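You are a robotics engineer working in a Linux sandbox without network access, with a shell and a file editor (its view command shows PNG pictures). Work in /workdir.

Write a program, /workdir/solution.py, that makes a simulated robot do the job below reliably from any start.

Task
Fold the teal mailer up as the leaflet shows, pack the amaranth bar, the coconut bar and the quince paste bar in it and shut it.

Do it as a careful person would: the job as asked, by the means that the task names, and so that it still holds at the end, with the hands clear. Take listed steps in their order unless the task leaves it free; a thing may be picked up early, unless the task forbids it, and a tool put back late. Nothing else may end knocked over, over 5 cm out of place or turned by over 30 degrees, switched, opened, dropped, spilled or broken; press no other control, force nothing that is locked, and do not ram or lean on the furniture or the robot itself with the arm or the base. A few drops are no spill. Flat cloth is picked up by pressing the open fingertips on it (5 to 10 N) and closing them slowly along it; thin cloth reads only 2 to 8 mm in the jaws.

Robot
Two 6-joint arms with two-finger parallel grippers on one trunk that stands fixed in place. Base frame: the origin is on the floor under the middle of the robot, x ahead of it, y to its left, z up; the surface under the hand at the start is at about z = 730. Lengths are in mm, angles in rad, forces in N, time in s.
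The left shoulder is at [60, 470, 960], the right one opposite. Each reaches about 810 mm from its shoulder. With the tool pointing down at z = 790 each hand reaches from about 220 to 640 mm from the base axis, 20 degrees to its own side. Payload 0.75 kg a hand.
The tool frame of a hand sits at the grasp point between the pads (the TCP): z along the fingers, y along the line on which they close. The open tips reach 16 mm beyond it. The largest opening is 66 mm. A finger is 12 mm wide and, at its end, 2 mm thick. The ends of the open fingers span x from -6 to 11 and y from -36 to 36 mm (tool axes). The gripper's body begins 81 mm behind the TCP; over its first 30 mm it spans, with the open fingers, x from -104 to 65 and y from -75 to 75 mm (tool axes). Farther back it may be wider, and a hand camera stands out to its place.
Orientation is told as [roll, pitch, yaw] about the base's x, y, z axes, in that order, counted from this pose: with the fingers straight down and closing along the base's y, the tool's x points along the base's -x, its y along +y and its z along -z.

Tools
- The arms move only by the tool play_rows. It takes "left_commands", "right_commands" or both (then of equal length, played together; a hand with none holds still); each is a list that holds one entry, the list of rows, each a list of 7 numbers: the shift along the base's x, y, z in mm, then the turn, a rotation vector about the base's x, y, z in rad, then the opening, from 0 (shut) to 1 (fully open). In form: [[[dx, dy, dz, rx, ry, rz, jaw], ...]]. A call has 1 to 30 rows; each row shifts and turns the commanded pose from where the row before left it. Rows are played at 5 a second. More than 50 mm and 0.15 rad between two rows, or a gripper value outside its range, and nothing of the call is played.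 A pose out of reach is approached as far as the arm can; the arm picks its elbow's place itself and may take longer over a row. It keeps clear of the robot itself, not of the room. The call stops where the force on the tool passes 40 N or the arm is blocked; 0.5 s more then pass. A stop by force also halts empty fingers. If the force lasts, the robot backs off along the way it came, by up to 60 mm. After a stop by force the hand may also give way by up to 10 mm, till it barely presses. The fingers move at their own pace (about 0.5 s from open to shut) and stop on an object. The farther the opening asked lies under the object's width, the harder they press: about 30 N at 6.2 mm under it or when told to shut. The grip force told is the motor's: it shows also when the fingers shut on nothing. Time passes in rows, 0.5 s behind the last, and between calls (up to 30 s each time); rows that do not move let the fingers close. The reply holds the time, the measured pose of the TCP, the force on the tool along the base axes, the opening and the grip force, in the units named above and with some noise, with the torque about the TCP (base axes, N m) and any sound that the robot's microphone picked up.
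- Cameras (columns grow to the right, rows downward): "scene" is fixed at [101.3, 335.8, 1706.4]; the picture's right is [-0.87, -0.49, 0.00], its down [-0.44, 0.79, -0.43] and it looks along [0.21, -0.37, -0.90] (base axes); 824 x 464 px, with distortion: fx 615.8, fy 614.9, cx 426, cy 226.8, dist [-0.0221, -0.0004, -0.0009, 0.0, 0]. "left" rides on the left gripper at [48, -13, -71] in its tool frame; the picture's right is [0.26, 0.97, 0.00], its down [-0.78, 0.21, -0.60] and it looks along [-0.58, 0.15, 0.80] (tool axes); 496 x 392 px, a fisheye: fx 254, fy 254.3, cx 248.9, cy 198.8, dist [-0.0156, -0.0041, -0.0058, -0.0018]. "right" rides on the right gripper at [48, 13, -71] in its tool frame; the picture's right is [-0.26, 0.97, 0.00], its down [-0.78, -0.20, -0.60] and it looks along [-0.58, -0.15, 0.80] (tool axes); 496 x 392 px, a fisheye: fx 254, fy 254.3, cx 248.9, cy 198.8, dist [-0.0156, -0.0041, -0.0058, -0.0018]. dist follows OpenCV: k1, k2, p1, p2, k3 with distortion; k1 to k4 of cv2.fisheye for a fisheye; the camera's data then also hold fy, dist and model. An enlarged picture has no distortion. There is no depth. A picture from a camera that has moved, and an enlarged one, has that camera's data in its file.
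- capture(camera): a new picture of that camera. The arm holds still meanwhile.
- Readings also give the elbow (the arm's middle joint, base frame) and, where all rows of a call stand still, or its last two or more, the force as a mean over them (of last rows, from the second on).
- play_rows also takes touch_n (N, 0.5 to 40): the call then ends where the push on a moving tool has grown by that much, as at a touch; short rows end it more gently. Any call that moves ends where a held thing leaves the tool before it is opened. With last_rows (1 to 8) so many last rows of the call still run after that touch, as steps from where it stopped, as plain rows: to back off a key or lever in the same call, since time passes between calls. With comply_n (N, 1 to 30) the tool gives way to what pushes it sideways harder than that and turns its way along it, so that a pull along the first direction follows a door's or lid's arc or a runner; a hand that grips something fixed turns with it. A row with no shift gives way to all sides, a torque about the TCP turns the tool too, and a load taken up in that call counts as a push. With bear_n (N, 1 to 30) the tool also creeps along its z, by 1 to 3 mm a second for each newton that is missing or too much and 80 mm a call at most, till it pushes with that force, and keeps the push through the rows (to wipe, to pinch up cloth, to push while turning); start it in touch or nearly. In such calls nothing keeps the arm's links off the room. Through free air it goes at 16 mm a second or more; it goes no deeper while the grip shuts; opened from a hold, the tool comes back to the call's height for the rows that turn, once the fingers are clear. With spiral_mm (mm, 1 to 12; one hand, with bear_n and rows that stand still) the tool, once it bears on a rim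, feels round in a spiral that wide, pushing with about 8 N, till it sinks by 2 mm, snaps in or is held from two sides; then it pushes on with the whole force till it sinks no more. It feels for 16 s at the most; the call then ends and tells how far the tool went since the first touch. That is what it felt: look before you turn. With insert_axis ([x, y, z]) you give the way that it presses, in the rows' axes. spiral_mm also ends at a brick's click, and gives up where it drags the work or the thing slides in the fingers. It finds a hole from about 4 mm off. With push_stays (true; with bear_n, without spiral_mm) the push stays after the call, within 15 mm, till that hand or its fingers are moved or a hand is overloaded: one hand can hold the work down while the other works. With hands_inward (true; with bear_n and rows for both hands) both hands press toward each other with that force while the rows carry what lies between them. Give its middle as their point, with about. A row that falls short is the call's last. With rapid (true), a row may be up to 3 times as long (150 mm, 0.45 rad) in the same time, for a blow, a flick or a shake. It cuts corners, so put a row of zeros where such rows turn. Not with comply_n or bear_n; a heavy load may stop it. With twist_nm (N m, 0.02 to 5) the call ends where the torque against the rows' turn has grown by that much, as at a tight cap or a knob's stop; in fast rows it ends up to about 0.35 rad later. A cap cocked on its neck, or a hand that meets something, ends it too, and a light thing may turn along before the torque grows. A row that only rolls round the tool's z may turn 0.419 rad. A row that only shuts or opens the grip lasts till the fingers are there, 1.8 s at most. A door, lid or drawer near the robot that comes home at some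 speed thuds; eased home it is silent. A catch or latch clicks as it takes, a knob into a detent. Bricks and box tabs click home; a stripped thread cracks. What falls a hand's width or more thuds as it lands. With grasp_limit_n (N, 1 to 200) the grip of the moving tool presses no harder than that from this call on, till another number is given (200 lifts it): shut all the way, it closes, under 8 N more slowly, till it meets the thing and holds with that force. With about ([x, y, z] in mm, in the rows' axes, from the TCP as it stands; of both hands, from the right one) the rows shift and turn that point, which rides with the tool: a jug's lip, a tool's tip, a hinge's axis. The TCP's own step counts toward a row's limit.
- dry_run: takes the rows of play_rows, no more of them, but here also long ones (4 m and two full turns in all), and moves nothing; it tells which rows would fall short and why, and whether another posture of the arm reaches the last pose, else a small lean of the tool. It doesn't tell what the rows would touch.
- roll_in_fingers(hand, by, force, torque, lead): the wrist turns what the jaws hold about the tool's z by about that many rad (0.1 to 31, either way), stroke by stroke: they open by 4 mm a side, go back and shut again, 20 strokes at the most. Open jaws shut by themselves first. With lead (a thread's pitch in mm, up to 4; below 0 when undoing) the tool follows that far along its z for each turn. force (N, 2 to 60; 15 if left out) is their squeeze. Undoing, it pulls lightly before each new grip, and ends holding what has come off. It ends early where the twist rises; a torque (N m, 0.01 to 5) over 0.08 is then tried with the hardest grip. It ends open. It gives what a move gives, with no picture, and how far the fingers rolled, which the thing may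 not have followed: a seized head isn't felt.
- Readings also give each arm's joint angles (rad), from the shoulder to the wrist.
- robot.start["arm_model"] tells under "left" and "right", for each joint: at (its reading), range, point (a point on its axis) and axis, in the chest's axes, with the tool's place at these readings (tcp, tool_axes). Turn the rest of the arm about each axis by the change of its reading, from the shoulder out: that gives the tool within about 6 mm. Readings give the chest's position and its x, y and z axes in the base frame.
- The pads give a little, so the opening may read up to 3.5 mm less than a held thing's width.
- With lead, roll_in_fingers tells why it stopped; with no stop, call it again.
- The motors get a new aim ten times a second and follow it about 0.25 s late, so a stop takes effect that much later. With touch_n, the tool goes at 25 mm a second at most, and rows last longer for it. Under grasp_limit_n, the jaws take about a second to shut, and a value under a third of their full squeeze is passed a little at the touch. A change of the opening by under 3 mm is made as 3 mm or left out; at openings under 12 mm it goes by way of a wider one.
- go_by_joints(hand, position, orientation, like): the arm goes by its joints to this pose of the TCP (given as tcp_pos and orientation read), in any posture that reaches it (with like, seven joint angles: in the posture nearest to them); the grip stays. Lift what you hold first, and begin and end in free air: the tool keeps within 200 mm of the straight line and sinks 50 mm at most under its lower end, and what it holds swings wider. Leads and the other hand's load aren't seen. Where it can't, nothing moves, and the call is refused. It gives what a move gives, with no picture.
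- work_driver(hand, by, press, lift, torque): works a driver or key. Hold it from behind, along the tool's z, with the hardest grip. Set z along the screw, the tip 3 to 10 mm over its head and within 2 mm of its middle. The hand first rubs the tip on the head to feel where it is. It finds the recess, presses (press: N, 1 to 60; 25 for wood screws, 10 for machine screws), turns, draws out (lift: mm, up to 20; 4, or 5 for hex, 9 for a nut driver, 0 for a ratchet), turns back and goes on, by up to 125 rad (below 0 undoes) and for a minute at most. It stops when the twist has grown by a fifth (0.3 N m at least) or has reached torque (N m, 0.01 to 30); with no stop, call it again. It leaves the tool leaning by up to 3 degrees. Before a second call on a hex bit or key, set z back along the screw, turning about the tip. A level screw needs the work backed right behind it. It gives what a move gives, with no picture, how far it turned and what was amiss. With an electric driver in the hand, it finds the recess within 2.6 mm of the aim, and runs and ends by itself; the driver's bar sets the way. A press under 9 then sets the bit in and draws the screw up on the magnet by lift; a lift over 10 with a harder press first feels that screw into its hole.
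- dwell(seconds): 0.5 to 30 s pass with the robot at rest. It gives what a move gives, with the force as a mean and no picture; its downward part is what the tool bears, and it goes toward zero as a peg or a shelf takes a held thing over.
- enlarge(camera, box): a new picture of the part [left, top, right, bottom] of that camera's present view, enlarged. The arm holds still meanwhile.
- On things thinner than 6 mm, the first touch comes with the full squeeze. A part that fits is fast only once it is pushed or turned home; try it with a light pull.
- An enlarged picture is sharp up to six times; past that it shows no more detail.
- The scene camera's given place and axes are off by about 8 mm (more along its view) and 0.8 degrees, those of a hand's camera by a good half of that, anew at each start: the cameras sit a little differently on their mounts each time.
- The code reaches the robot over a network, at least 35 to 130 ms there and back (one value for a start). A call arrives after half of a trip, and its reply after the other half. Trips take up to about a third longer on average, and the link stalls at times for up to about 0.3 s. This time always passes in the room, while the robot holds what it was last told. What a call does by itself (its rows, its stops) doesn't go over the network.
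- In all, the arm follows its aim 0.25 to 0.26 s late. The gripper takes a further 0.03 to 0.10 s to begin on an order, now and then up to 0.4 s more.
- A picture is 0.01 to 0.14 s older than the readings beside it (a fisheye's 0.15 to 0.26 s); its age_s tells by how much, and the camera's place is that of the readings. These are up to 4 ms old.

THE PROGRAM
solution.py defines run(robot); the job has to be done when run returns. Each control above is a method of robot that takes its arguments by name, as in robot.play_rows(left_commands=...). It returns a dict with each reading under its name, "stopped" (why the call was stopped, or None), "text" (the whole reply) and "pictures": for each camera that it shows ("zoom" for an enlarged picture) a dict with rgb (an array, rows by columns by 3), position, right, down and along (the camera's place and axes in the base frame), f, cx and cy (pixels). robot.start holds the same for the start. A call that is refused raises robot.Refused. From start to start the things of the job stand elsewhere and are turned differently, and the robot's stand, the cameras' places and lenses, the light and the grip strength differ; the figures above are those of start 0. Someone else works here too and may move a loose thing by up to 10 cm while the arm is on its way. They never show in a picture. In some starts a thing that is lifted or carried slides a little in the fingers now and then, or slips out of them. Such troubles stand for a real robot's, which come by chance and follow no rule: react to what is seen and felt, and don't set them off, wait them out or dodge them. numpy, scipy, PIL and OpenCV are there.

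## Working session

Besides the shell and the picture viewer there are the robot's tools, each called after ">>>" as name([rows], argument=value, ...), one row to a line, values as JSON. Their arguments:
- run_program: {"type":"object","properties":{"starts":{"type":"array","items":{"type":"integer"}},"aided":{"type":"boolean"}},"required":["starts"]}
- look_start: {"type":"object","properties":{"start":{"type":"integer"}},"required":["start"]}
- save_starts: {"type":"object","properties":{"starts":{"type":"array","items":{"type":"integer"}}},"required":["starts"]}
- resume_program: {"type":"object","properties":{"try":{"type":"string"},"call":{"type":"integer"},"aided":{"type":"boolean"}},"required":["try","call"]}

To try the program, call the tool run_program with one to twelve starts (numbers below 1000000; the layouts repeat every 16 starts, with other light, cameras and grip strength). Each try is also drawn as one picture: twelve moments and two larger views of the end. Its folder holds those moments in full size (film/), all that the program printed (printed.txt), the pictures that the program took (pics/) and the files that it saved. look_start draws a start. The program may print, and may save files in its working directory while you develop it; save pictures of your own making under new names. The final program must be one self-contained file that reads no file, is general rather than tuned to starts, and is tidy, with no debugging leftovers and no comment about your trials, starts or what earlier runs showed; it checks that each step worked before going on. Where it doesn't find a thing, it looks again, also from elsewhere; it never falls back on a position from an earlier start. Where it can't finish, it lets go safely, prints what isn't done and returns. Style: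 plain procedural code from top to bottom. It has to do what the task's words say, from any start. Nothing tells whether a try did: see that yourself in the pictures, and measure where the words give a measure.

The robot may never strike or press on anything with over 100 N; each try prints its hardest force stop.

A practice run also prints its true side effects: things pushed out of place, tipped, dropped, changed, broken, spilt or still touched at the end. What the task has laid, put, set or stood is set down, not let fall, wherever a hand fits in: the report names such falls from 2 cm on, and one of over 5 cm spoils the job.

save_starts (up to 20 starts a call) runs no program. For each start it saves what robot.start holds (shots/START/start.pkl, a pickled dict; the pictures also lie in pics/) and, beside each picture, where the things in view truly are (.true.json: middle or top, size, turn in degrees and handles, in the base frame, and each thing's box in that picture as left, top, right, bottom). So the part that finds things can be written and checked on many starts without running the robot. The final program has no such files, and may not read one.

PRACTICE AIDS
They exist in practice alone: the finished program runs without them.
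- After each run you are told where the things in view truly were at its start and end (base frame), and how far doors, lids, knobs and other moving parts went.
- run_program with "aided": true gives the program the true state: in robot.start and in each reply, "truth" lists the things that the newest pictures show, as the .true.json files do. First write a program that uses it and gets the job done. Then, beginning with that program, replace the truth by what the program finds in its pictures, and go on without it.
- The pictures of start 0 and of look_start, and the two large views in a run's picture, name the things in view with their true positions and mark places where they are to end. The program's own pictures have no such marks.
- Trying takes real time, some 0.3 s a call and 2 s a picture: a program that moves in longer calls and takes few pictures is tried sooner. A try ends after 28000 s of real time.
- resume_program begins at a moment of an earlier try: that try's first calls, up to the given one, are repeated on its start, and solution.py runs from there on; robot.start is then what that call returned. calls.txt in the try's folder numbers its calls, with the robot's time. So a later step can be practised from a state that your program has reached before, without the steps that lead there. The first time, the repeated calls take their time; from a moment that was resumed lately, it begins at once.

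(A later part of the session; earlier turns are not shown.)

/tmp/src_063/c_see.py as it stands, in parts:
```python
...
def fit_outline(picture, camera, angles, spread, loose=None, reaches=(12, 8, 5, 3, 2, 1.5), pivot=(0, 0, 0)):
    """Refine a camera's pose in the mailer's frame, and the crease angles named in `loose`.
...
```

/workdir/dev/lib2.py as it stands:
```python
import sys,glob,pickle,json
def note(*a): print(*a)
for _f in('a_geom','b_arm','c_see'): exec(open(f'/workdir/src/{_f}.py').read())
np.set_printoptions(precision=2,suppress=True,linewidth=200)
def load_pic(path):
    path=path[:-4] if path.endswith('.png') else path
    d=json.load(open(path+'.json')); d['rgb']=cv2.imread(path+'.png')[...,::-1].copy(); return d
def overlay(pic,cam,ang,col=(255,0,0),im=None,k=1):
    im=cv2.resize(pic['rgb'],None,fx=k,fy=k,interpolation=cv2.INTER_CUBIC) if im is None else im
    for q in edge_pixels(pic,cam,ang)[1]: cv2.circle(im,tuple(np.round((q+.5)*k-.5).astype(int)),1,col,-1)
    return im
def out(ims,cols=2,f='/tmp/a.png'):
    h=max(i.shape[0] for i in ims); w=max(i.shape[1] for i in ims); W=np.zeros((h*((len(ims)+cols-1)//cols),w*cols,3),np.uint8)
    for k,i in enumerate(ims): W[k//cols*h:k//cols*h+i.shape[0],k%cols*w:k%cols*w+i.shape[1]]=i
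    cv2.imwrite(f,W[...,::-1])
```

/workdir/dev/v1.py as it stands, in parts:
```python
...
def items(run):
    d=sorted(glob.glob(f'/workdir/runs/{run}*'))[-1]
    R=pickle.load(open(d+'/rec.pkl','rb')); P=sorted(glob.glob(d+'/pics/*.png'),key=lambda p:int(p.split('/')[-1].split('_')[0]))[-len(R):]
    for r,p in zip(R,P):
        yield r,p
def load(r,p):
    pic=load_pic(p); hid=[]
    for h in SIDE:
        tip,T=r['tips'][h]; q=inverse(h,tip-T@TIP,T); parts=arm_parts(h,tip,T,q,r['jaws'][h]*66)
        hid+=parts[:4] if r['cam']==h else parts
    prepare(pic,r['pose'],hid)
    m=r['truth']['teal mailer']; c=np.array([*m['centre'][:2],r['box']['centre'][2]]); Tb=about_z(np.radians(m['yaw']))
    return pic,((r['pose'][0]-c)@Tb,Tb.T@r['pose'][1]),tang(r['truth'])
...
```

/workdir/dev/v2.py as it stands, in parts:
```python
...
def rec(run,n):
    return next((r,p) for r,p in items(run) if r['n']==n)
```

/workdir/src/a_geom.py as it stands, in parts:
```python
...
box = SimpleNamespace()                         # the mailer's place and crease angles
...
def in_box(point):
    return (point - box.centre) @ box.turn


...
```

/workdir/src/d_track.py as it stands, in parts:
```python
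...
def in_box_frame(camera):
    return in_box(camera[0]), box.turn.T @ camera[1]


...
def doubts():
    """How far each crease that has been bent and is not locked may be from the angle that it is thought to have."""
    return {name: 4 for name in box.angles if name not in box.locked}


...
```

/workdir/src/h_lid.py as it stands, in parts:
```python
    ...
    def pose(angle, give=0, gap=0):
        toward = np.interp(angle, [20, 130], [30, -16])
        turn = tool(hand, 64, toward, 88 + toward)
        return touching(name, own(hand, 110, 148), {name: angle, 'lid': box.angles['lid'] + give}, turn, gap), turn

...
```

```bash
cd /workdir; for s in 60 28 44 76 92 108 124; do echo == $s; grep -E "VARIANT|close|TEXT|AMISS|Trace|Error| gripped| up |down|left t" runs/067_start$s/log.txt | sed 's/(313.*//' | cut -c1-150 | head -24; done
```

```text
== 60
VARIANT 8 5
  TEXT 30 stopped in row 3 (left hand): the held thing left the tool; the commanded pose is now the measured one
   close 0 w 31.4 g 0.5 dt 5.5
   close 1 w 31.4 g 0.8 dt 1.1
   close 2 w 31.4 g 0.4 dt 1.2
[35 t=52]   qui gripped true [523, 119, 738] -54 t0 tip [526. 111. 734.] w 31.4 g 0.4 
AMISS the quince paste bar is not in the fingers
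Traceback (most recent call last):
Traceback (most recent call last):
  File "solution.py", line 1810, in set_down
== 28
VARIANT 5 36
   close 0 w 30.0 g 4.4 dt 3.8
   close 1 w 30.0 g 4.2 dt 1.2
   close 2 w 30.0 g 4.4 dt 1.2
[32 t=51]   qui gripped true [523, 119, 738] -54 t0 tip [527. 109. 734.] w 30.0 g 4.4 
[35 t=56]   qui up true [524, 118, 765] -54 t0 tip [528. 108. 761.] w 30.0 g 4.6 
[38 t=59]   qui down true [523, 121, 738] -54 t0 tip [527. 112. 734.] w 30.0 g 4.4 
[41 t=64]   qui left true [523, 121, 738] -54 t0 tip [513. 133. 819.] w 44.1 g 0.0 
   close 0 w 30.6 g 4.4 dt 5.3
   close 1 w 30.6 g 4.3 dt 1.2
   close 2 w 30.6 g 4.1 dt 1.2
[54 t=85]   qui gripped true [524, 122, 738] -53 t0 tip [527. 114. 732.] w 30.6 g 4.1 
[57 t=90]   qui up true [525, 123, 763] -53 t1 tip [528. 115. 756.] w 30.3 g 3.9 
[60 t=93]   qui down true [523, 124, 738] -54 t0 tip [526. 115. 733.] w 30.3 g 3.5 
[63 t=98]   qui left true [523, 124, 738] -54 t0 tip [512. 136. 817.] w 44.4 g 0.0 
   close 0 w 30.0 g 4.1 dt 3.8
   close 1 w 30.0 g 4.2 dt 1.2
   close 2 w 30.0 g 4.3 dt 1.2
[76 t=118]   qui gripped true [525, 124, 738] -53 t0 tip [528. 116. 733.] w 30.0 g 4.3 
[79 t=123]   qui up true [521, 125, 760] -53 t0 tip [524. 118. 754.] w 30.0 g 3.9 
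[82 t=125]   qui down true [526, 125, 739] -53 t1 tip [528. 117. 734.] w 30.0 g 4.5 
[85 t=129]   qui left true [526, 125, 738] -53 t0 tip [510. 139. 816.] w 44.1 g 0.0 
== 44
VARIANT 4 36
   close 0 w 30.7 g 3.5 dt 3.7
   close 1 w 30.7 g 3.6 dt 1.1
   close 2 w 30.7 g 2.8 dt 1.2
[33 t=51]   qui gripped true [523, 118, 738] -54 t0 tip [524. 112. 733.] w 30.7 g 2.8 
[36 t=56]   qui up true [521, 121, 761] -54 t0 tip [522. 114. 756.] w 30.7 g 4.0 
[39 t=58]   qui down true [524, 119, 740] -54 t1 tip [526. 112. 735.] w 30.7 g 4.1 
[42 t=62]   qui left true [524, 118, 738] -54 t0 tip [510. 133. 820.] w 43.7 g 0.0 
   close 0 w 31.0 g 3.3 dt 4.2
   close 1 w 31.0 g 3.0 dt 1.1
   close 2 w 31.0 g 3.1 dt 1.2
[54 t=80]   qui gripped true [525, 119, 738] -54 t0 tip [528. 110. 732.] w 31.0 g 3.1 
[57 t=86]   qui up true [526, 118, 767] -54 t0 tip [529. 109. 761.] w 31.0 g 3.2 
[60 t=88]   qui down true [524, 120, 739] -54 t0 tip [527. 112. 733.] w 31.0 g 2.9 
[63 t=92]   qui left true [523, 120, 738] -54 t0 tip [513. 131. 820.] w 44.0 g 0.1 
   close 0 w 30.1 g 4.1 dt 3.7
   close 1 w 30.1 g 4.1 dt 1.2
   close 2 w 30.1 g 4.4 dt 1.1
[76 t=111]   qui gripped true [523, 119, 738] -54 t0 tip [524. 112. 733.] w 30.1 g 4.4 
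[79 t=116]   qui up true [521, 121, 760] -54 t0 tip [523. 114. 755.] w 30.1 g 3.9 
[82 t=119]   qui down true [523, 120, 738] -54 t1 tip [525. 113. 733.] w 30.1 g 5.0 
[85 t=123]   qui left true [522, 121, 738] -54 t0 tip [510. 134. 817.] w 44.0 g 0.0 
== 76
VARIANT 6 36
   close 0 w 29.6 g 8.6 dt 3.3
   close 1 w 29.3 g 6.0 dt 1.2
   close 2 w 29.3 g 6.0 dt 1.2
[33 t=51]   qui gripped true [524, 118, 738] -53 t0 tip [529. 108. 733.] w 29.3 g 6.0 
[36 t=56]   qui up true [525, 118, 766] -54 t0 tip [530. 108. 761.] w 29.3 g 6.4 
[39 t=59]   qui down true [522, 122, 738] -54 t0 tip [527. 112. 734.] w 29.3 g 6.0 
[42 t=64]   qui left true [522, 122, 738] -54 t0 tip [513. 134. 819.] w 44.1 g 0.0 
   close 0 w 29.6 g 5.3 dt 3.5
   close 1 w 29.6 g 5.9 dt 1.3
   close 2 w 29.3 g 5.2 dt 1.2
[54 t=83]   qui gripped true [524, 122, 738] -53 t0 tip [528. 112. 734.] w 29.3 g 5.2 
[57 t=88]   qui up true [523, 122, 764] -54 t0 tip [527. 112. 759.] w 29.3 g 5.4 
[60 t=91]   qui down true [522, 124, 738] -54 t0 tip [526. 114. 734.] w 29.6 g 5.8 
[63 t=95]   qui left true [522, 124, 738] -54 t0 tip [509. 138. 818.] w 44.5 g 0.0 
   close 0 w 29.3 g 5.4 dt 4.0
   close 1 w 29.3 g 6.3 dt 1.2
   close 2 w 29.3 g 6.0 dt 1.2
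[75 t=114]   qui gripped true [522, 123, 738] -54 t0 tip [527. 113. 734.] w 29.3 g 6.0 
[78 t=120]   qui up true [523, 123, 766] -54 t0 tip [527. 113. 761.] w 29.3 g 6.2 
[81 t=122]   qui down true [522, 126, 738] -54 t0 tip [526. 116. 734.] w 29.3 g 6.2 
[84 t=126]   qui left true [522, 126, 738] -54 t0 tip [510. 139. 819.] w 44.5 g 0.0 
== 92
VARIANT 200 6
   close 0 w 29.9 g 0.4 dt 1.4
   close 1 w 29.9 g 0.3 dt 1.3
   close 2 w 29.9 g 0.3 dt 1.2
[33 t=50]   qui gripped true [536, 192, 738] -53 t0 tip [522. 115. 731.] w 29.9 g 0.3 
AMISS the quince paste bar is not in the fingers
   close 0 w 30.8 g 3.0 dt 1.5
   close 1 w 30.8 g 2.6 dt 1.2
   close 2 w 30.8 g 2.6 dt 1.2
[51 t=76]   qui gripped true [535, 191, 739] -54 t0 tip [536. 186. 732.] w 30.8 g 2.6 
[54 t=81]   qui up true [533, 193, 762] -54 t0 tip [535. 187. 755.] w 30.8 g 2.4 
[57 t=84]   qui down true [536, 191, 739] -53 t0 tip [538. 185. 732.] w 30.8 g 3.1 
[60 t=88]   qui left true [536, 191, 738] -53 t0 tip [524. 205. 818.] w 44.0 g 0.0 
   close 0 w 30.8 g 3.1 dt 1.5
   close 1 w 30.8 g 3.3 dt 1.2
   close 2 w 30.8 g 3.0 dt 1.5
[73 t=106]   qui gripped true [535, 190, 738] -54 t0 tip [539. 182. 734.] w 30.8 g 3.0 
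[76 t=112]   qui up true [532, 192, 761] -54 t0 tip [535. 184. 756.] w 30.8 g 2.9 
[79 t=114]   qui down true [535, 193, 738] -53 t0 tip [538. 185. 733.] w 30.8 g 3.0 
[82 t=119]   qui left true [535, 193, 738] -53 t0 tip [523. 206. 817.] w 43.8 g 0.0 
== 108
VARIANT 5 10
   close 0 w 26.2 g 0.0 dt 3.4
   close 1 w 26.2 g 0.1 dt 1.2
   close 2 w 26.2 g 0.1 dt 1.2
[32 t=50]   qui gripped true [514, 179, 738] -54 t0 tip [527. 110. 733.] w 26.2 g 0.1 
AMISS the quince paste bar is not in the fingers
   close 0 w 30.6 g 4.7 dt 3.7
   close 1 w 30.6 g 4.8 dt 1.2
   close 2 w 30.6 g 4.8 dt 1.2
[50 t=77]   qui gripped true [515, 179, 738] -54 t0 tip [519. 172. 733.] w 30.6 g 4.8 
[53 t=82]   qui up true [514, 180, 763] -54 t0 tip [518. 173. 758.] w 30.4 g 4.4 
[56 t=85]   qui down true [513, 180, 738] -54 t0 tip [517. 172. 733.] w 30.4 g 4.6 
[59 t=89]   qui left true [513, 180, 738] -54 t0 tip [504. 193. 820.] w 44.4 g 0.0 
   close 0 w 29.9 g 5.3 dt 3.5
   close 1 w 29.9 g 5.2 dt 1.2
   close 2 w 29.9 g 5.2 dt 1.1
[72 t=108]   qui gripped true [513, 179, 739] -54 t0 tip [515. 175. 734.] w 29.9 g 5.2 
[75 t=114]   qui up true [514, 180, 765] -54 t0 tip [516. 176. 760.] w 29.9 g 5.6 
[78 t=116]   qui down true [514, 179, 738] -54 t0 tip [515. 174. 733.] w 29.9 g 5.1 
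[81 t=120]   qui left true [514, 179, 738] -54 t0 tip [502. 197. 820.] w 44.0 g 0.0 
== 124
VARIANT 200 8
   close 0 w 29.4 g 5.0 dt 1.5
   close 1 w 29.4 g 5.5 dt 1.2
   close 2 w 29.4 g 4.8 dt 1.2
[33 t=50]   qui gripped true [523, 119, 738] -54 t0 tip [526. 112. 733.] w 29.4 g 4.8 
[36 t=55]   qui up true [522, 119, 762] -54 t0 tip [524. 113. 756.] w 29.4 g 5.1 
[39 t=58]   qui down true [522, 119, 739] -54 t1 tip [525. 112. 735.] w 29.4 g 4.9 
[42 t=62]   qui left true [522, 119, 738] -54 t0 tip [511. 133. 820.] w 43.6 g 0.1 
   close 0 w 29.0 g 5.7 dt 1.4
   close 1 w 29.0 g 5.7 dt 1.3
   close 2 w 29.4 g 6.0 dt 1.2
[55 t=80]   qui gripped true [522, 118, 738] -55 t0 tip [525. 112. 734.] w 29.4 g 6.0 
[58 t=85]   qui up true [520, 119, 763] -55 t0 tip [523. 113. 759.] w 29.0 g 5.7 
[61 t=87]   qui down true [523, 118, 739] -54 t1 tip [526. 112. 735.] w 29.0 g 5.5 
[64 t=92]   qui left true [523, 118, 738] -54 t0 tip [511. 133. 821.] w 44.2 g 0.0 
   close 0 w 29.7 g 4.9 dt 1.5
   close 1 w 29.7 g 4.9 dt 1.2
   close 2 w 29.4 g 5.0 dt 1.2
[77 t=110]   qui gripped true [522, 118, 738] -55 t0 tip [525. 111. 732.] w 29.4 g 5.0 
[80 t=115]   qui up true [519, 120, 762] -55 t0 tip [522. 114. 756.] w 29.4 g 4.9 
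[83 t=118]   qui down true [521, 118, 738] -55 t0 tip [525. 112. 733.] w 29.4 g 5.4 
[86 t=122]   qui left true [521, 118, 738] -55 t0 tip [508. 134. 817.] w 43.6 g 0.1 
```

```bash
cd /workdir; grep -hE "(ama|coc) gripped" runs/06[3-7]_start*/log.txt | sed 's/true.*\] w/w/; s/(.*//' | awk '{print $3,$6,$8}' | sort | tr '\n' ';'; echo; for s in 56 73; do echo == $s; sed -n '/STEP 1/,/STEP 2/p' runs/067_start$s/log.txt | sed 's/ (3[0-9][0-9],.*//' | cut -c1-150; done
```

```text
ama 34.3 5.2;ama 34.6 4.5;ama 34.6 5.3;ama 34.6 5.8;ama 34.6 6.8;ama 34.7 5.7;ama 35.1 4.9;ama 35.2 4.8;ama 35.4 7.4;ama 44.6 5.8;coc 26.6 0.0;coc 27.0 0.2;coc 31.4 9.1;coc 31.5 8.3;coc 31.6 7.7;coc 31.6 8.4;coc 31.7 5.1;coc 31.7 5.5;coc 32.2 7.4;coc 32.8 8.3;coc 33.7 6.6;coc 34.1 6.9;coc 34.5 8.2;
== 56
STEP 1 make room on the table
[26 t=40]  saw qui [575.  78.  -1.] 73 1.31 true [572, 83, 738] -107 t0
[31 t=48]   qui gripped true [571, 84, 738] -101 t0 tip [573.  76. 735.] w 33.8 g 4.6
[36 t=55]   qui down true [546, 202, 739] -2 t4 tip [552. 198. 736.] w 31.8 g 3.5
[39 t=60]   qui left true [546, 202, 738] -2 t0 tip [527. 181. 821.] w 43.8 g 0.0
[45 t=72]  saw ama [437. 157.   0.] 169 1.09 true [435, 161, 738] -10 t0
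[49 t=78]   ama gripped true [435, 162, 738] -11 t0 tip [436. 159. 730.] w 34.6 g 5.8
[54 t=83]   ama down true [414, 201, 739] 0 t0 tip [415. 197. 730.] w 34.6 g 4.5
[57 t=87]   ama left true [414, 200, 738] 0 t0 tip [416. 197. 822.] w 43.6 g 0.1
[63 t=100]  saw coc [304. 185.   2.] 3 1.14 true [302, 189, 738] 3 t0
[68 t=108]   coc gripped true [279, 129, 738] 3 t0 tip [305. 185. 733.] w 26.6 g 0.0
[68 t=108] AMISS make room on the table | the coconut bar is not in the fingers | at ['clear_work_zone', 'move_bar', 'take_bar']
[81 t=129]  saw coc [281. 125.  -1.] 3 1.03 true [279, 129, 738] 3 t0
[88 t=138]   coc gripped true [278, 128, 738] 4 t0 tip [282. 124. 736.] w 32.8 g 8.3
[93 t=147]   coc down true [653, 203, 743] 0 t10 tip [658. 198. 740.] w 31.6 g 9.6
[96 t=152]   coc left true [650, 202, 738] -1 t0 tip [631. 215. 821.] w 40.4 g 0.1
CHECKPOINT s2 after call 101 clock 164.6
STEP 2 crease the tuck flap
== 73
STEP 1 make room on the table
[26 t=41]  saw ama [539.  42.  -3.] 80 1.3 true [535, 47, 738] 80 t0
[33 t=55]   ama gripped true [533, 47, 738] 80 t0 tip [533.  42. 736.] w 44.6 g 5.8
[36 t=59] AMISS make room on the table | the amaranth bar is not in the fingers | at ['clear_work_zone', 'move_bar', 'set_down']
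[49 t=79]  saw ama [532.  45.  -2.] 80 1.27 true [529, 49, 738] 80 t0
[54 t=87]   ama gripped true [523, 49, 738] 78 t0 tip [526.  43. 735.] w 35.2 g 4.8
[59 t=92]   ama down true [504, 133, 739] 88 t2 tip [508. 127. 736.] w 35.0 g 5.1
[62 t=96]   ama left true [504, 133, 738] 88 t0 tip [501. 165. 818.] w 43.9 g 0.0
[68 t=106]  saw qui [647.  82.  -1.] 117 1.27 true [642, 87, 738] 117 t0
[70 t=112]  saw coc [422.  45.  -1.] 171 1.21 true [418, 49, 738] -9 t0
[77 t=122]   coc gripped true [417, 47, 738] -5 t0 tip [425.  45. 739.] w 34.5 g 8.2
[82 t=129]   coc down true [643, 86, 756] -71 t1 tip [649.  80. 756.] w 34.3 g 7.4
[85 t=133]   coc left true [642, 86, 754] -70 t0 tip [613. 128. 822.] w 40.2 g 0.1
CHECKPOINT s2 after call 90 clock 142.4
STEP 2 crease the tuck flap
```

```bash
cd /workdir; for s in 47 56; do echo == $s; sed -n '/STEP 5/,$p' runs/067_start$s/log.txt | cut -c1-190; done
```

```text
== 47
STEP 5 raise the back
   drag l way [-26.   2.] lag [-4.  3. -0.] F [ 8. -3.  8.] spot [-178.   30.]
   drag r way [-14.   2.] lag [-6. -3. -0.] F [7. 1. 6.] spot [178.  30.]
[157 t=283] dragged 1 1.06 est (364,-52,-91) (364,-51,-90,t0) 
[159 t=289]  look l 103 0.9 [1 2 0] (364,-51,-90,t0)  | err 
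[164 t=299]  look r 113 0.9 [ 1 -1  0] (364,-51,-90,t0)  | err 
[169 t=307]   bent back=95 lid=7 (364,-51,-90,t0) tip [ 12   0 142] miss [ 0 -2 -2] F [-2  6 -1] w 66.0
[174 t=319]  look r 168 0.98 [ 0 -1  2] (364,-51,-90,t0) back=51 lid=1 | err 
[179 t=331]   bent back=49 LBear=-4 lid=24 (363,-51,-91,t0) tip [ 10 -65  68] miss [-1  0 -1] F [0 3 6] w 0.0
[184 t=377]  look r 35 1.0 [-2 -1  1] (363,-51,-91,t0) back=84 LBear=-1 lid=10 front=79 | err back=7 lid=-10
CHECKPOINT s6 after call 186 clock 383.8
STEP 6 fold the right back ear
[189 t=391]  look l 81 0.99 [1 4 0] (361,-49,-90,t0)  | err back=8 lid=-10
[196 t=403]  look r 83 0.62 [-3  5  3] (365,-52,-90,t0) back=81 front=86 | err back=5 lid=-9
[196 t=403]  look r 75 0.56 [-6  4  3] (365,-52,-90,t0)  | err back=7 lid=-9
[199 t=410]   bent back=68 RBear=148 (365,-52,-90,t0) tip [46 33 36] miss [-1  1  1] F [ 4 -4  2] w 0.0
[203 t=429]  look r 159 0.82 [ 2  1 -1] (365,-51,-90,t0) RBear=89 | err lid=-9
[204 t=429]  look r 169 0.87 [ 0  0 -1] (365,-51,-90,t0)  | err lid=-9
CHECKPOINT s7 after call 204 clock 429.0
END [204 t=429] (365,-51,-90,t0) back=68 lid=9 RBear=89 front=87 tuck=77
== 56
STEP 5 raise the back
   drag l way [-19.   4.] lag [-5.  3. -0.] F [ 8. -4.  9.] spot [-178.   30.]
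   drag r way [-16.   4.] lag [-5. -1.  0.] F [7. 2. 6.] spot [178.  30.]
[204 t=353] dragged 1 1.06 est (360,-51,-90) (359,-46,-90,t0) 
[206 t=358]  look l 94 0.98 [ 2 -2  0] (359,-46,-90,t0)  | err tuck=-18
[211 t=368]  look r 100 0.8 [0 2 0] (359,-45,-90,t0)  | err 
[216 t=376]   bent back=94 lid=8 (359,-45,-90,t0) tip [ 11   2 144] miss [0 0 0] F [-3  5 -1] w 66.0
[221 t=388]  look r 168 0.95 [0 0 1] (359,-45,-90,t0) back=50 lid=1 | err 
[226 t=399]   bent LBear=-4 lid=24 (358,-45,-90,t0) tip [ 12 -64  69] miss [0 1 1] F [-1  2  4] w 0.0
[231 t=445]  look r 44 0.8 [-6  0  0] (358,-45,-90,t0) front=81 back=83 LBear=-1 lid=10 | err lid=-10
CHECKPOINT s6 after call 233 clock 451.0
STEP 6 fold the right back ear
[236 t=458]  look l 75 0.99 [9 2 0] (356,-43,-90,t0)  | err back=5 lid=-10
[243 t=469]  look r 64 0.51 [3 1 2] (365,-47,-90,t0) front=87 back=82 | err back=6 lid=-9
[243 t=469]  look r 64 0.5 [3 0 4] (365,-47,-90,t0)  | err back=6 lid=-9
[243 t=469] AMISS fold the right back ear | the right camera does not see the mailer as it should lie | at ['fold_ear', 'look']
[255 t=494]  look l 80 1.0 [2 1 0] (365,-46,-90,t0) front=83 | err back=6 lid=-9 tuck=-39
[260 t=503]  look r 59 0.46 [1 2 3] (361,-46,-90,t0) front=86 | err back=6 lid=-9 tuck=-39
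[260 t=503]  look r 60 0.47 [1 1 4] (361,-46,-90,t0)  | err back=6 lid=-9 tuck=-39
[260 t=503] AMISS fold the right back ear | the right camera does not see the mailer as it should lie | at ['fold_ear', 'look']
HALTED
```

```bash
cd /workdir; cat dev/pk.py; cat dev/lg.sh
```

```text
import glob,pickle,sys
exec(''.join(open(f).read() for f in sorted(glob.glob('/workdir/src/[a-j]_*.py'))))
L={0:(243,-29,-93),1:(412,-172,-144),2:(337,-115,-56),3:(349,-111,-68),4:(347,-99,-66),5:(339,-106,-55),6:(335,-59,-71),7:(331,-114,-60),8:(353,-95,-106),9:(394,-193,-84),10:(424,-62,160),11:(365,-45,-114),12:(313,-87,-76),13:(391,-138,-117),14:(438,-93,-130),15:(295,-44,-120)}
B="0 (468,235,36)(345,233,-76)(437,145,-8); 1 (414,87,-7)(298,120,11)(559,105,-37); 2 (429,137,8)(301,150,9)(605,141,-95); 3 (469,162,-83)(371,143,134)(570,154,21); 4 (437,149,-96)(350,193,164)(604,192,-162); 5 (634,163,-57)(284,167,32)(518,150,-32); 6 (461,186,88)(308,216,-100)(589,168,136); 7 (432,159,-179)(312,124,-46)(577,141,-154); 8 (435,161,-10)(302,189,3)(572,83,-107); 9 (535,47,80)(418,49,-9)(642,87,117); 10 (550,112,-71)(402,129,141)(631,82,107); 11 (546,122,-85)(341,176,-9)(637,127,133); 12 (416,150,25)(271,211,-177)(523,119,-54); 13 (449,93,7)(302,123,-92)(443,161,-13); 14 (334,78,-100)(259,122,108)(597,139,160); 15 (446,205,-85)(249,225,-98)(563,185,134)"
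B={int(t.split()[0]):eval(t.split()[1].replace(')(','),(')) for t in B.split(';')}
MAPS=pickle.load(open('/tmp/maps.pkl','rb'))
for a in arms.values(): a.errors,a.offset=np.zeros(12),np.zeros(3)
ims=[]
for n in range(16):
    box.centre=np.array([*L[n][:2],731.5]); box.turn=about_z(np.radians(L[n][2])); box.angles={}
    bars={k:np.array([x,y,np.radians(a)]) for k,(x,y,a) in zip(BARS,B[n])}; b0=dict(bars)
    table=table_top([MAPS[n]]) if n in MAPS else (GRID[...,1]<(280 if n in(6,15) else 236))&(GRID[...,0]<660)&(GRID[...,0]>190)
    zone=work_zone(); line=''; t=time.time(); world.set_on={}; world.packed=[]; world.carried=None
    def find_bars(): return {k:v for k,v in bars.items() if k not in [*world.packed,*world.set_on.values()]},table
    def sight_bar(n,p,t): return p,level_of(n)
    def take_bar(name,pose,turn):
        global line,table
        world.carried=name; world.set_on.pop(name,None); line+=f' {name[0]}({np.degrees(np.arccos(-turn[2,2])):.0f})'; table=table|cells_under([rectangle(bars[name],BARS[name].size+24)]); return 0
    def lift(*a): pass
    def stand_aside(*a): pass
    def move(h,tip,turn,step):
        global line
        bars[world.carried]=np.array([*tip[:2],heading(turn)]); line+=f'>{tip[0]:.0f},{tip[1]:.0f},{np.degrees(heading(turn)):.0f}'
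    def set_down(t): pass
    try:
        clear_work_zone(); line+=f" {[k[0]+'/'+v[0] for k,v in world.set_on.items()]} |"; b1=dict(bars)
        box.centre=np.array([*PACK_PLACE[:2],731.5]); box.turn=about_z(FACING); box.angles=OPEN_BOX
        for lim in LEVEL_LEANS: take_next_bar(lim); world.packed.append(world.carried)
    except Amiss as e: line+=' FAIL '+str(e); b1=bars
    bars=b1
    print(n,line,'%.1fs'%(time.time()-t))
    im=np.dstack([table*200]*3).astype(np.uint8); im[zone]=im[zone]//2+np.uint8([60,60,0])
    for k,c in zip(BARS,((0,220,220),(200,100,255),(0,0,255))):
        im[cells_under([rectangle(b0[k],BARS[k].size)])&~cells_under([rectangle(b0[k],BARS[k].size-12)])]=c; im[cells_under([rectangle(bars[k],BARS[k].size)])]=c
    im=cv2.resize(im[::-1,::-1][60:215,60:240],None,fx=2,fy=2,interpolation=0); cv2.putText(im,str(n),(5,20),0,.7,(0,255,0),2); ims.append(im)
cv2.imwrite('/tmp/pk.png',np.vstack([np.hstack(ims[i:i+4]) for i in range(0,16,4)]))
# usage: lg.sh RUN [start] [grep pattern]
r=${1:-$(ls /workdir/runs | tail -1 | cut -c1-3)}
for d in $(ls -d /workdir/runs/${r}_start${2:-*}); do echo "## $(basename $d)"; grep -v "^CHECK" $d/log.txt | grep -E "${3:-.}" | sed 's/  */ /g; s/\[ /[/g; s/ | err $//' | cut -c1-200; done; date
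```

```bash
cd /workdir; python3 - <<'E'
s=open('dev/pk.py').read()
s=s.replace("""line+=f' {name[0]}({np.degrees(np.arccos(-turn[2,2])):.0f})'""","""y=turn[:,1]; line+=f' {name[0]}({np.degrees(np.arccos(-turn[2,2])):.0f},s{np.degrees(np.arcsin(abs(y[2]))):.0f},k{abs(np.degrees(np.arctan(np.tan(np.arctan2(y[1],y[0])-pose[2]-np.pi/2)))):.0f})'""")
s=s.replace("ims=[]\n","ims=[]; DX=float(sys.argv[1]) if sys.argv[1:] else 0\n").replace("np.array([x,y,np.radians(a)])","np.array([x+DX,y-DX,np.radians(a)])")
open('dev/pk.py','w').write(s)
E
python3 dev/pk.py 5 | cut -c1-220
```

```text
0  q(8,s0,k0)>609,244,180 c(0,s0,k0)>320,248,180 [] | a(14,s0,k0) c(14,s0,k0) q(14,s0,k0) 0.4s
1  a(16,s0,k0)>565,99,143 c(16,s0,k0)>566,99,143 ['a/q', 'c/a'] | c(14,s0,k0) a(14,s0,k0) q(14,s0,k0) 0.3s
2  a(0,s0,k0)>540,176,90 c(0,s0,k0)>476,176,90 [] | a(14,s0,k0) c(14,s0,k0) q(26,s10,k0)>614,136,161 q(18,s0,k0) 0.7s
3  c(0,s0,k0)>320,212,180 [] | a(14,s0,k0) c(14,s0,k0) q(14,s0,k0) 0.2s
4  a(0,s0,k0)>496,200,180 c(0,s0,k0)>496,136,180 [] | a(14,s0,k0) c(14,s0,k0) q(14,s0,k0) 0.9s
5  c(0,s0,k0)>360,212,180 [] | c(14,s0,k0) q(14,s0,k0) a(24,s0,k0) 0.2s
6  c(0,s0,k0)>600,248,180 [] | a(14,s0,k0) c(14,s0,k0) q(14,s0,k0) 0.5s
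7  a(0,s0,k0)>416,208,-180 c(0,s0,k0)>524,212,180 [] | a(14,s0,k0) c(14,s0,k0) q(20,s0,k0) 0.4s
8  q(26,s10,k12)>550,201,176 a(0,s0,k0)>468,172,90 c(24,s0,k0)>658,200,-180 [] | a(14,s0,k0) q(14,s0,k0) c(24,s0,k0) 0.6s
9  a(19,s10,k0)>509,127,87 c(0,s0,k0)>509,127,87 ['c/a'] | c(22,s0,k0) a(22,s0,k0) q(41,s10,k0)>606,115,142 q(20,s0,k0) 0.6s
10  a(16,s0,k0)>521,148,180 c(0,s0,k0)>521,148,180 ['c/a'] | c(14,s0,k0) a(14,s0,k0) q(40,s5,k12)>619,140,161 q(18,s0,k0) 0.6s
11  a(8,s0,k0)>461,196,180 c(0,s0,k0)>568,196,180 [] | a(14,s0,k0) c(14,s0,k0) q(30,s0,k0) 0.4s
12  q(8,s0,k0)>605,200,180 a(0,s0,k0)>500,200,-180 [] | a(14,s0,k0) c(14,s0,k0) q(14,s0,k0) 1.0s
13  a(0,s0,k0)>560,192,-180 q(0,s0,k0)>456,192,180 c(0,s0,k0)>512,128,180 [] | a(14,s0,k0) c(14,s0,k0) q(14,s0,k0) 0.6s
14  a(16,s0,k0)>603,134,160 c(17,s5,k0)>604,133,161 ['a/q', 'c/a'] | c(16,s0,k0) a(16,s0,k0) q(16,s0,k0) 0.4s
15  a(0,s0,k0)>352,244,180 [] | a(14,s0,k0) q(14,s0,k0) c(36,s0,k0) 0.5s
```

```bash
cd /workdir; cat dev/pic.py; python3 dev/pic.py 067_start73 3 496 26 33 49 54 77 82
```

```text
# usage: pic.py RUN cols width n n n ...   (my call numbers)
import sys,glob,pickle
from PIL import Image, ImageDraw
run=sorted(glob.glob(f'/workdir/runs/{sys.argv[1]}*'))[-1]; cols=int(sys.argv[2]); w=int(sys.argv[3])
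R=pickle.load(open(run+'/rec.pkl','rb')); P=sorted(glob.glob(run+'/pics/*.png'),key=lambda f:int(f.split('/')[-1].split('_')[0])); P=P[len(P)-len(R):]
M={r['n']:p for r,p in zip(R,P)}
fs=[(n,M[n]) for n in map(int,sys.argv[4:])]
ims=[Image.open(f).convert('RGB') for _,f in fs]; ims=[i.resize((w,round(i.height*w/i.width)),Image.LANCZOS) for i in ims]
h=max(i.height for i in ims); W=Image.new('RGB',(w*cols,h*((len(ims)+cols-1)//cols)))
for k,(i,(n,f)) in enumerate(zip(ims,fs)):
    ImageDraw.Draw(i).text((3,3),f'{n} '+f.split('/')[-1][:-4],fill=(255,0,0),font_size=14); W.paste(i,(k%cols*w,k//cols*h))
W.save('/tmp/a.png'); print(W.size)
(1488, 784)
```

View /tmp/a.png

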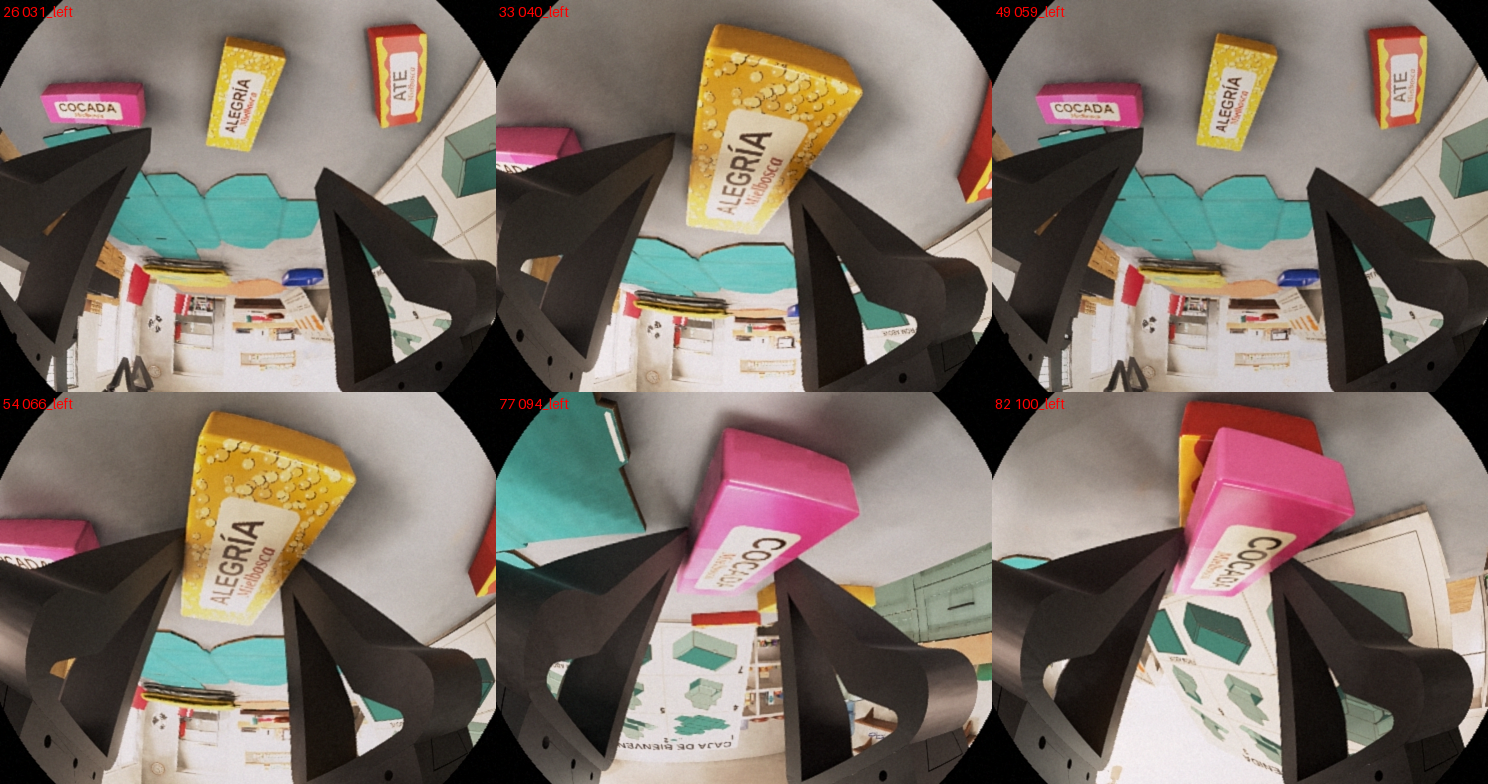

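```bash
cd /workdir; cat dev/v1.py dev/v2.py dev/v3.py
```

```text
exec(open('/workdir/dev/lib2.py').read())
from types import SimpleNamespace
SHORT = {'back wall': 'back', 'front wall': 'front', 'lid': 'lid', 'tuck flap': 'tuck'}
for _h in SIDE:
    for _c, _d in (('outer wall', 'outer'), ('wall top', 'top'), ('inner wall', 'inner'), ('front ear', 'front ear'), ('back ear', 'back ear'), ('lid wing', 'wing')): SHORT[_h + ' ' + _c] = _h + ' ' + _d
def tang(T): return {SHORT[k[12:]]: t['now'] for k, t in T.items() if 'now' in t and k[12:] in SHORT}
def items(run):
    d=sorted(glob.glob(f'/workdir/runs/{run}*'))[-1]
    R=pickle.load(open(d+'/rec.pkl','rb')); P=sorted(glob.glob(d+'/pics/*.png'),key=lambda p:int(p.split('/')[-1].split('_')[0]))[-len(R):]
    for r,p in zip(R,P):
        yield r,p
def load(r,p):
    pic=load_pic(p); hid=[]
    for h in SIDE:
        tip,T=r['tips'][h]; q=inverse(h,tip-T@TIP,T); parts=arm_parts(h,tip,T,q,r['jaws'][h]*66)
        hid+=parts[:4] if r['cam']==h else parts
    prepare(pic,r['pose'],hid)
    m=r['truth']['teal mailer']; c=np.array([*m['centre'][:2],r['box']['centre'][2]]); Tb=about_z(np.radians(m['yaw']))
    return pic,((r['pose'][0]-c)@Tb,Tb.T@r['pose'][1]),tang(r['truth'])
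def draw(pic,cam,ang,k=1):
    im=pic['rgb'].copy(); H=pic['free']<np.linalg.norm(cam[0]); im[H]=im[H]//2+np.array([60,0,60],np.uint8)
    im=cv2.resize(im,None,fx=k,fy=k,interpolation=cv2.INTER_CUBIC)
    ch,px,o,sc=edge_pixels(pic,cam,ang)
    if not len(ch): return im
    w=find_edges(pic['teal'],px,o,np.clip(1.5*sc,2.5,45))
    for q,v in zip(px,w): cv2.circle(im,tuple(np.round((q+.5)*k-.5).astype(int)),1,(255,0,0) if np.isnan(v) else (255,255,0),-1)
    return im
if __name__=='__main__':
    ims=[]
    for r,p in items(sys.argv[1]):
        if len(sys.argv)>2 and str(r['n']) not in sys.argv[2:]: continue
        pic,cam,ang=load(r,p); t=time.time()
        tip=r['tips'].get(r['cam'],(r['box']['centre'],))[0]; piv=(tip-r['box']['centre'])@r['box']['turn']
        loose={n:(4 if a>3 else 1.5) for n,a in ang.items()}
        seen,a2,n,doubt=fit_outline(pic,cam,ang,(5,5,2.5,.015,.015,.03),loose,pivot=piv)
        mv=seen[0]+seen[1]@cam[1].T@(piv-cam[0])-piv
        print(r['n'],r['cam'],n,'of',len(edge_pixels(pic,seen,a2)[0]),'moved',mv,'yaw %.1f'%np.degrees(heading(seen[1]@cam[1].T)),round(doubt,2),{k:round(a2[k]-ang[k]) for k in ang if abs(a2[k]-ang[k])>1.5},'%.1fs'%(time.time()-t))
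        ims.append(draw(pic,seen,a2))
    out(ims[:12],3)
exec(open('/workdir/dev/v1.py').read().split("if __name__")[0])
def looked(*a): pass
for _f in ('d_track','e_drag','i_bars'): exec(open(f'/workdir/src/{_f}.py').read())
def rec(run,n):
    return next((r,p) for r,p in items(run) if r['n']==n)
exec(open('/workdir/dev/v2.py').read())
# usage: v3.py RUN:n ...   overlay of true angles after a pose fit
ims=[]
for a in sys.argv[1:]:
    run,n=a.split(':'); r,p=rec(run,int(n)); pic,cam,ang=load(r,p)
    tip=r['tips'].get(r['cam'],(r['box']['centre'],))[0]; piv=(tip-r['box']['centre'])@r['box']['turn']
    seen,a2,k,share=fit_outline(pic,cam,ang,(5,5,2.5,.015,.015,.03),{n:3 for n,v in ang.items() if abs(v)>3},pivot=piv)
    print(a,k,round(share,2)); ims.append(draw(pic,seen,a2))
out(ims,3)
```

```bash
cd /workdir; cat > dev/w2.py <<'E'
exec(open('/workdir/dev/v2.py').read())
def test(run,n,pert={}):
    r,p=rec(run,n); pic,cam,ang=load(r,p); vars(box).update(r['box']); box.angles=dict(box.angles)
    for k,v in pert.items(): box.angles[k]=box.angles.get(k,0)+v
    tip=in_box(r['tips'][r['cam']][0]); s=f'{run}:{n} '
    for far,loose in ((0,0),(15,.1),(6,12),(4,8)):
        seen,angles=in_box_frame(r['pose']),box.angles
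        if far: seen,angles=fit_outline(pic,seen,angles,(far,far,2,.005,.005,far/200),{k:loose for k in doubts()},reaches=(26,20,14),pivot=tip)[:2]
        seen,angles,k,share=fit_outline(pic,seen,angles,(4,4,2,.012,.012,.025),doubts(),pivot=tip)
        s+=f'| {k} {share:.2f} '+' '.join(f'{q[:2]}{angles[q]-v:.0f}' for q,v in ang.items() if q in angles and abs(angles[q]-v)>4)
    print(s)
for run,n in (('067_start56',243),('067_start56',260),('067_start56',231),('067_start56',236),('067_start47',196),('067_start47',184),('067_start47',189),('067_start47',203),('067_start47',204)): test(run,n)
for run,n in (('067_start56',243),('067_start56',231),('067_start47',196)): test(run,n,{'lid':9})
E
python3 dev/w2.py
```

```text
067_start56:243 | 64 0.51 ba6| 65 0.51 ba6| 64 0.50 ba5 tu5| 63 0.50 ba5 tu5
067_start56:260 | 59 0.46 ba6 tu-39| 62 0.48 ba7 tu-39| 64 0.50 ba5 tu5| 64 0.50 ba6 tu4
067_start56:231 | 45 0.80 ba4| 47 0.89 | 48 0.91 ba5| 49 0.92 ba5
067_start56:236 | 75 0.99 ba5| 75 0.99 ba5| 75 0.99 ba5| 75 0.99 ba5
067_start47:196 | 83 0.62 ba5| 79 0.59 ba7| 81 0.61 ba6 fr-8| 82 0.61 ba6 fr-7
067_start47:184 | 35 1.00 ba7| 31 0.61 | 37 0.71 | 35 0.67 
067_start47:189 | 81 0.99 ba8| 81 0.99 ba8| 81 0.99 ba8| 81 0.99 ba8
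067_start47:203 | 142 0.76 ba5| 140 0.76 ba5| 159 0.82 | 162 0.84 
067_start47:204 | 170 0.88 | 172 0.89 | 175 0.91 | 173 0.90 
067_start56:243 | 100 0.82 | 90 0.74 | 100 0.82 | 101 0.83 
067_start56:231 | 47 0.85 | 49 0.92 | 48 0.91 li-5| 50 0.94 
067_start47:196 | 103 0.77 | 92 0.71 | 101 0.77 fr-5| 101 0.77 fr-4
```

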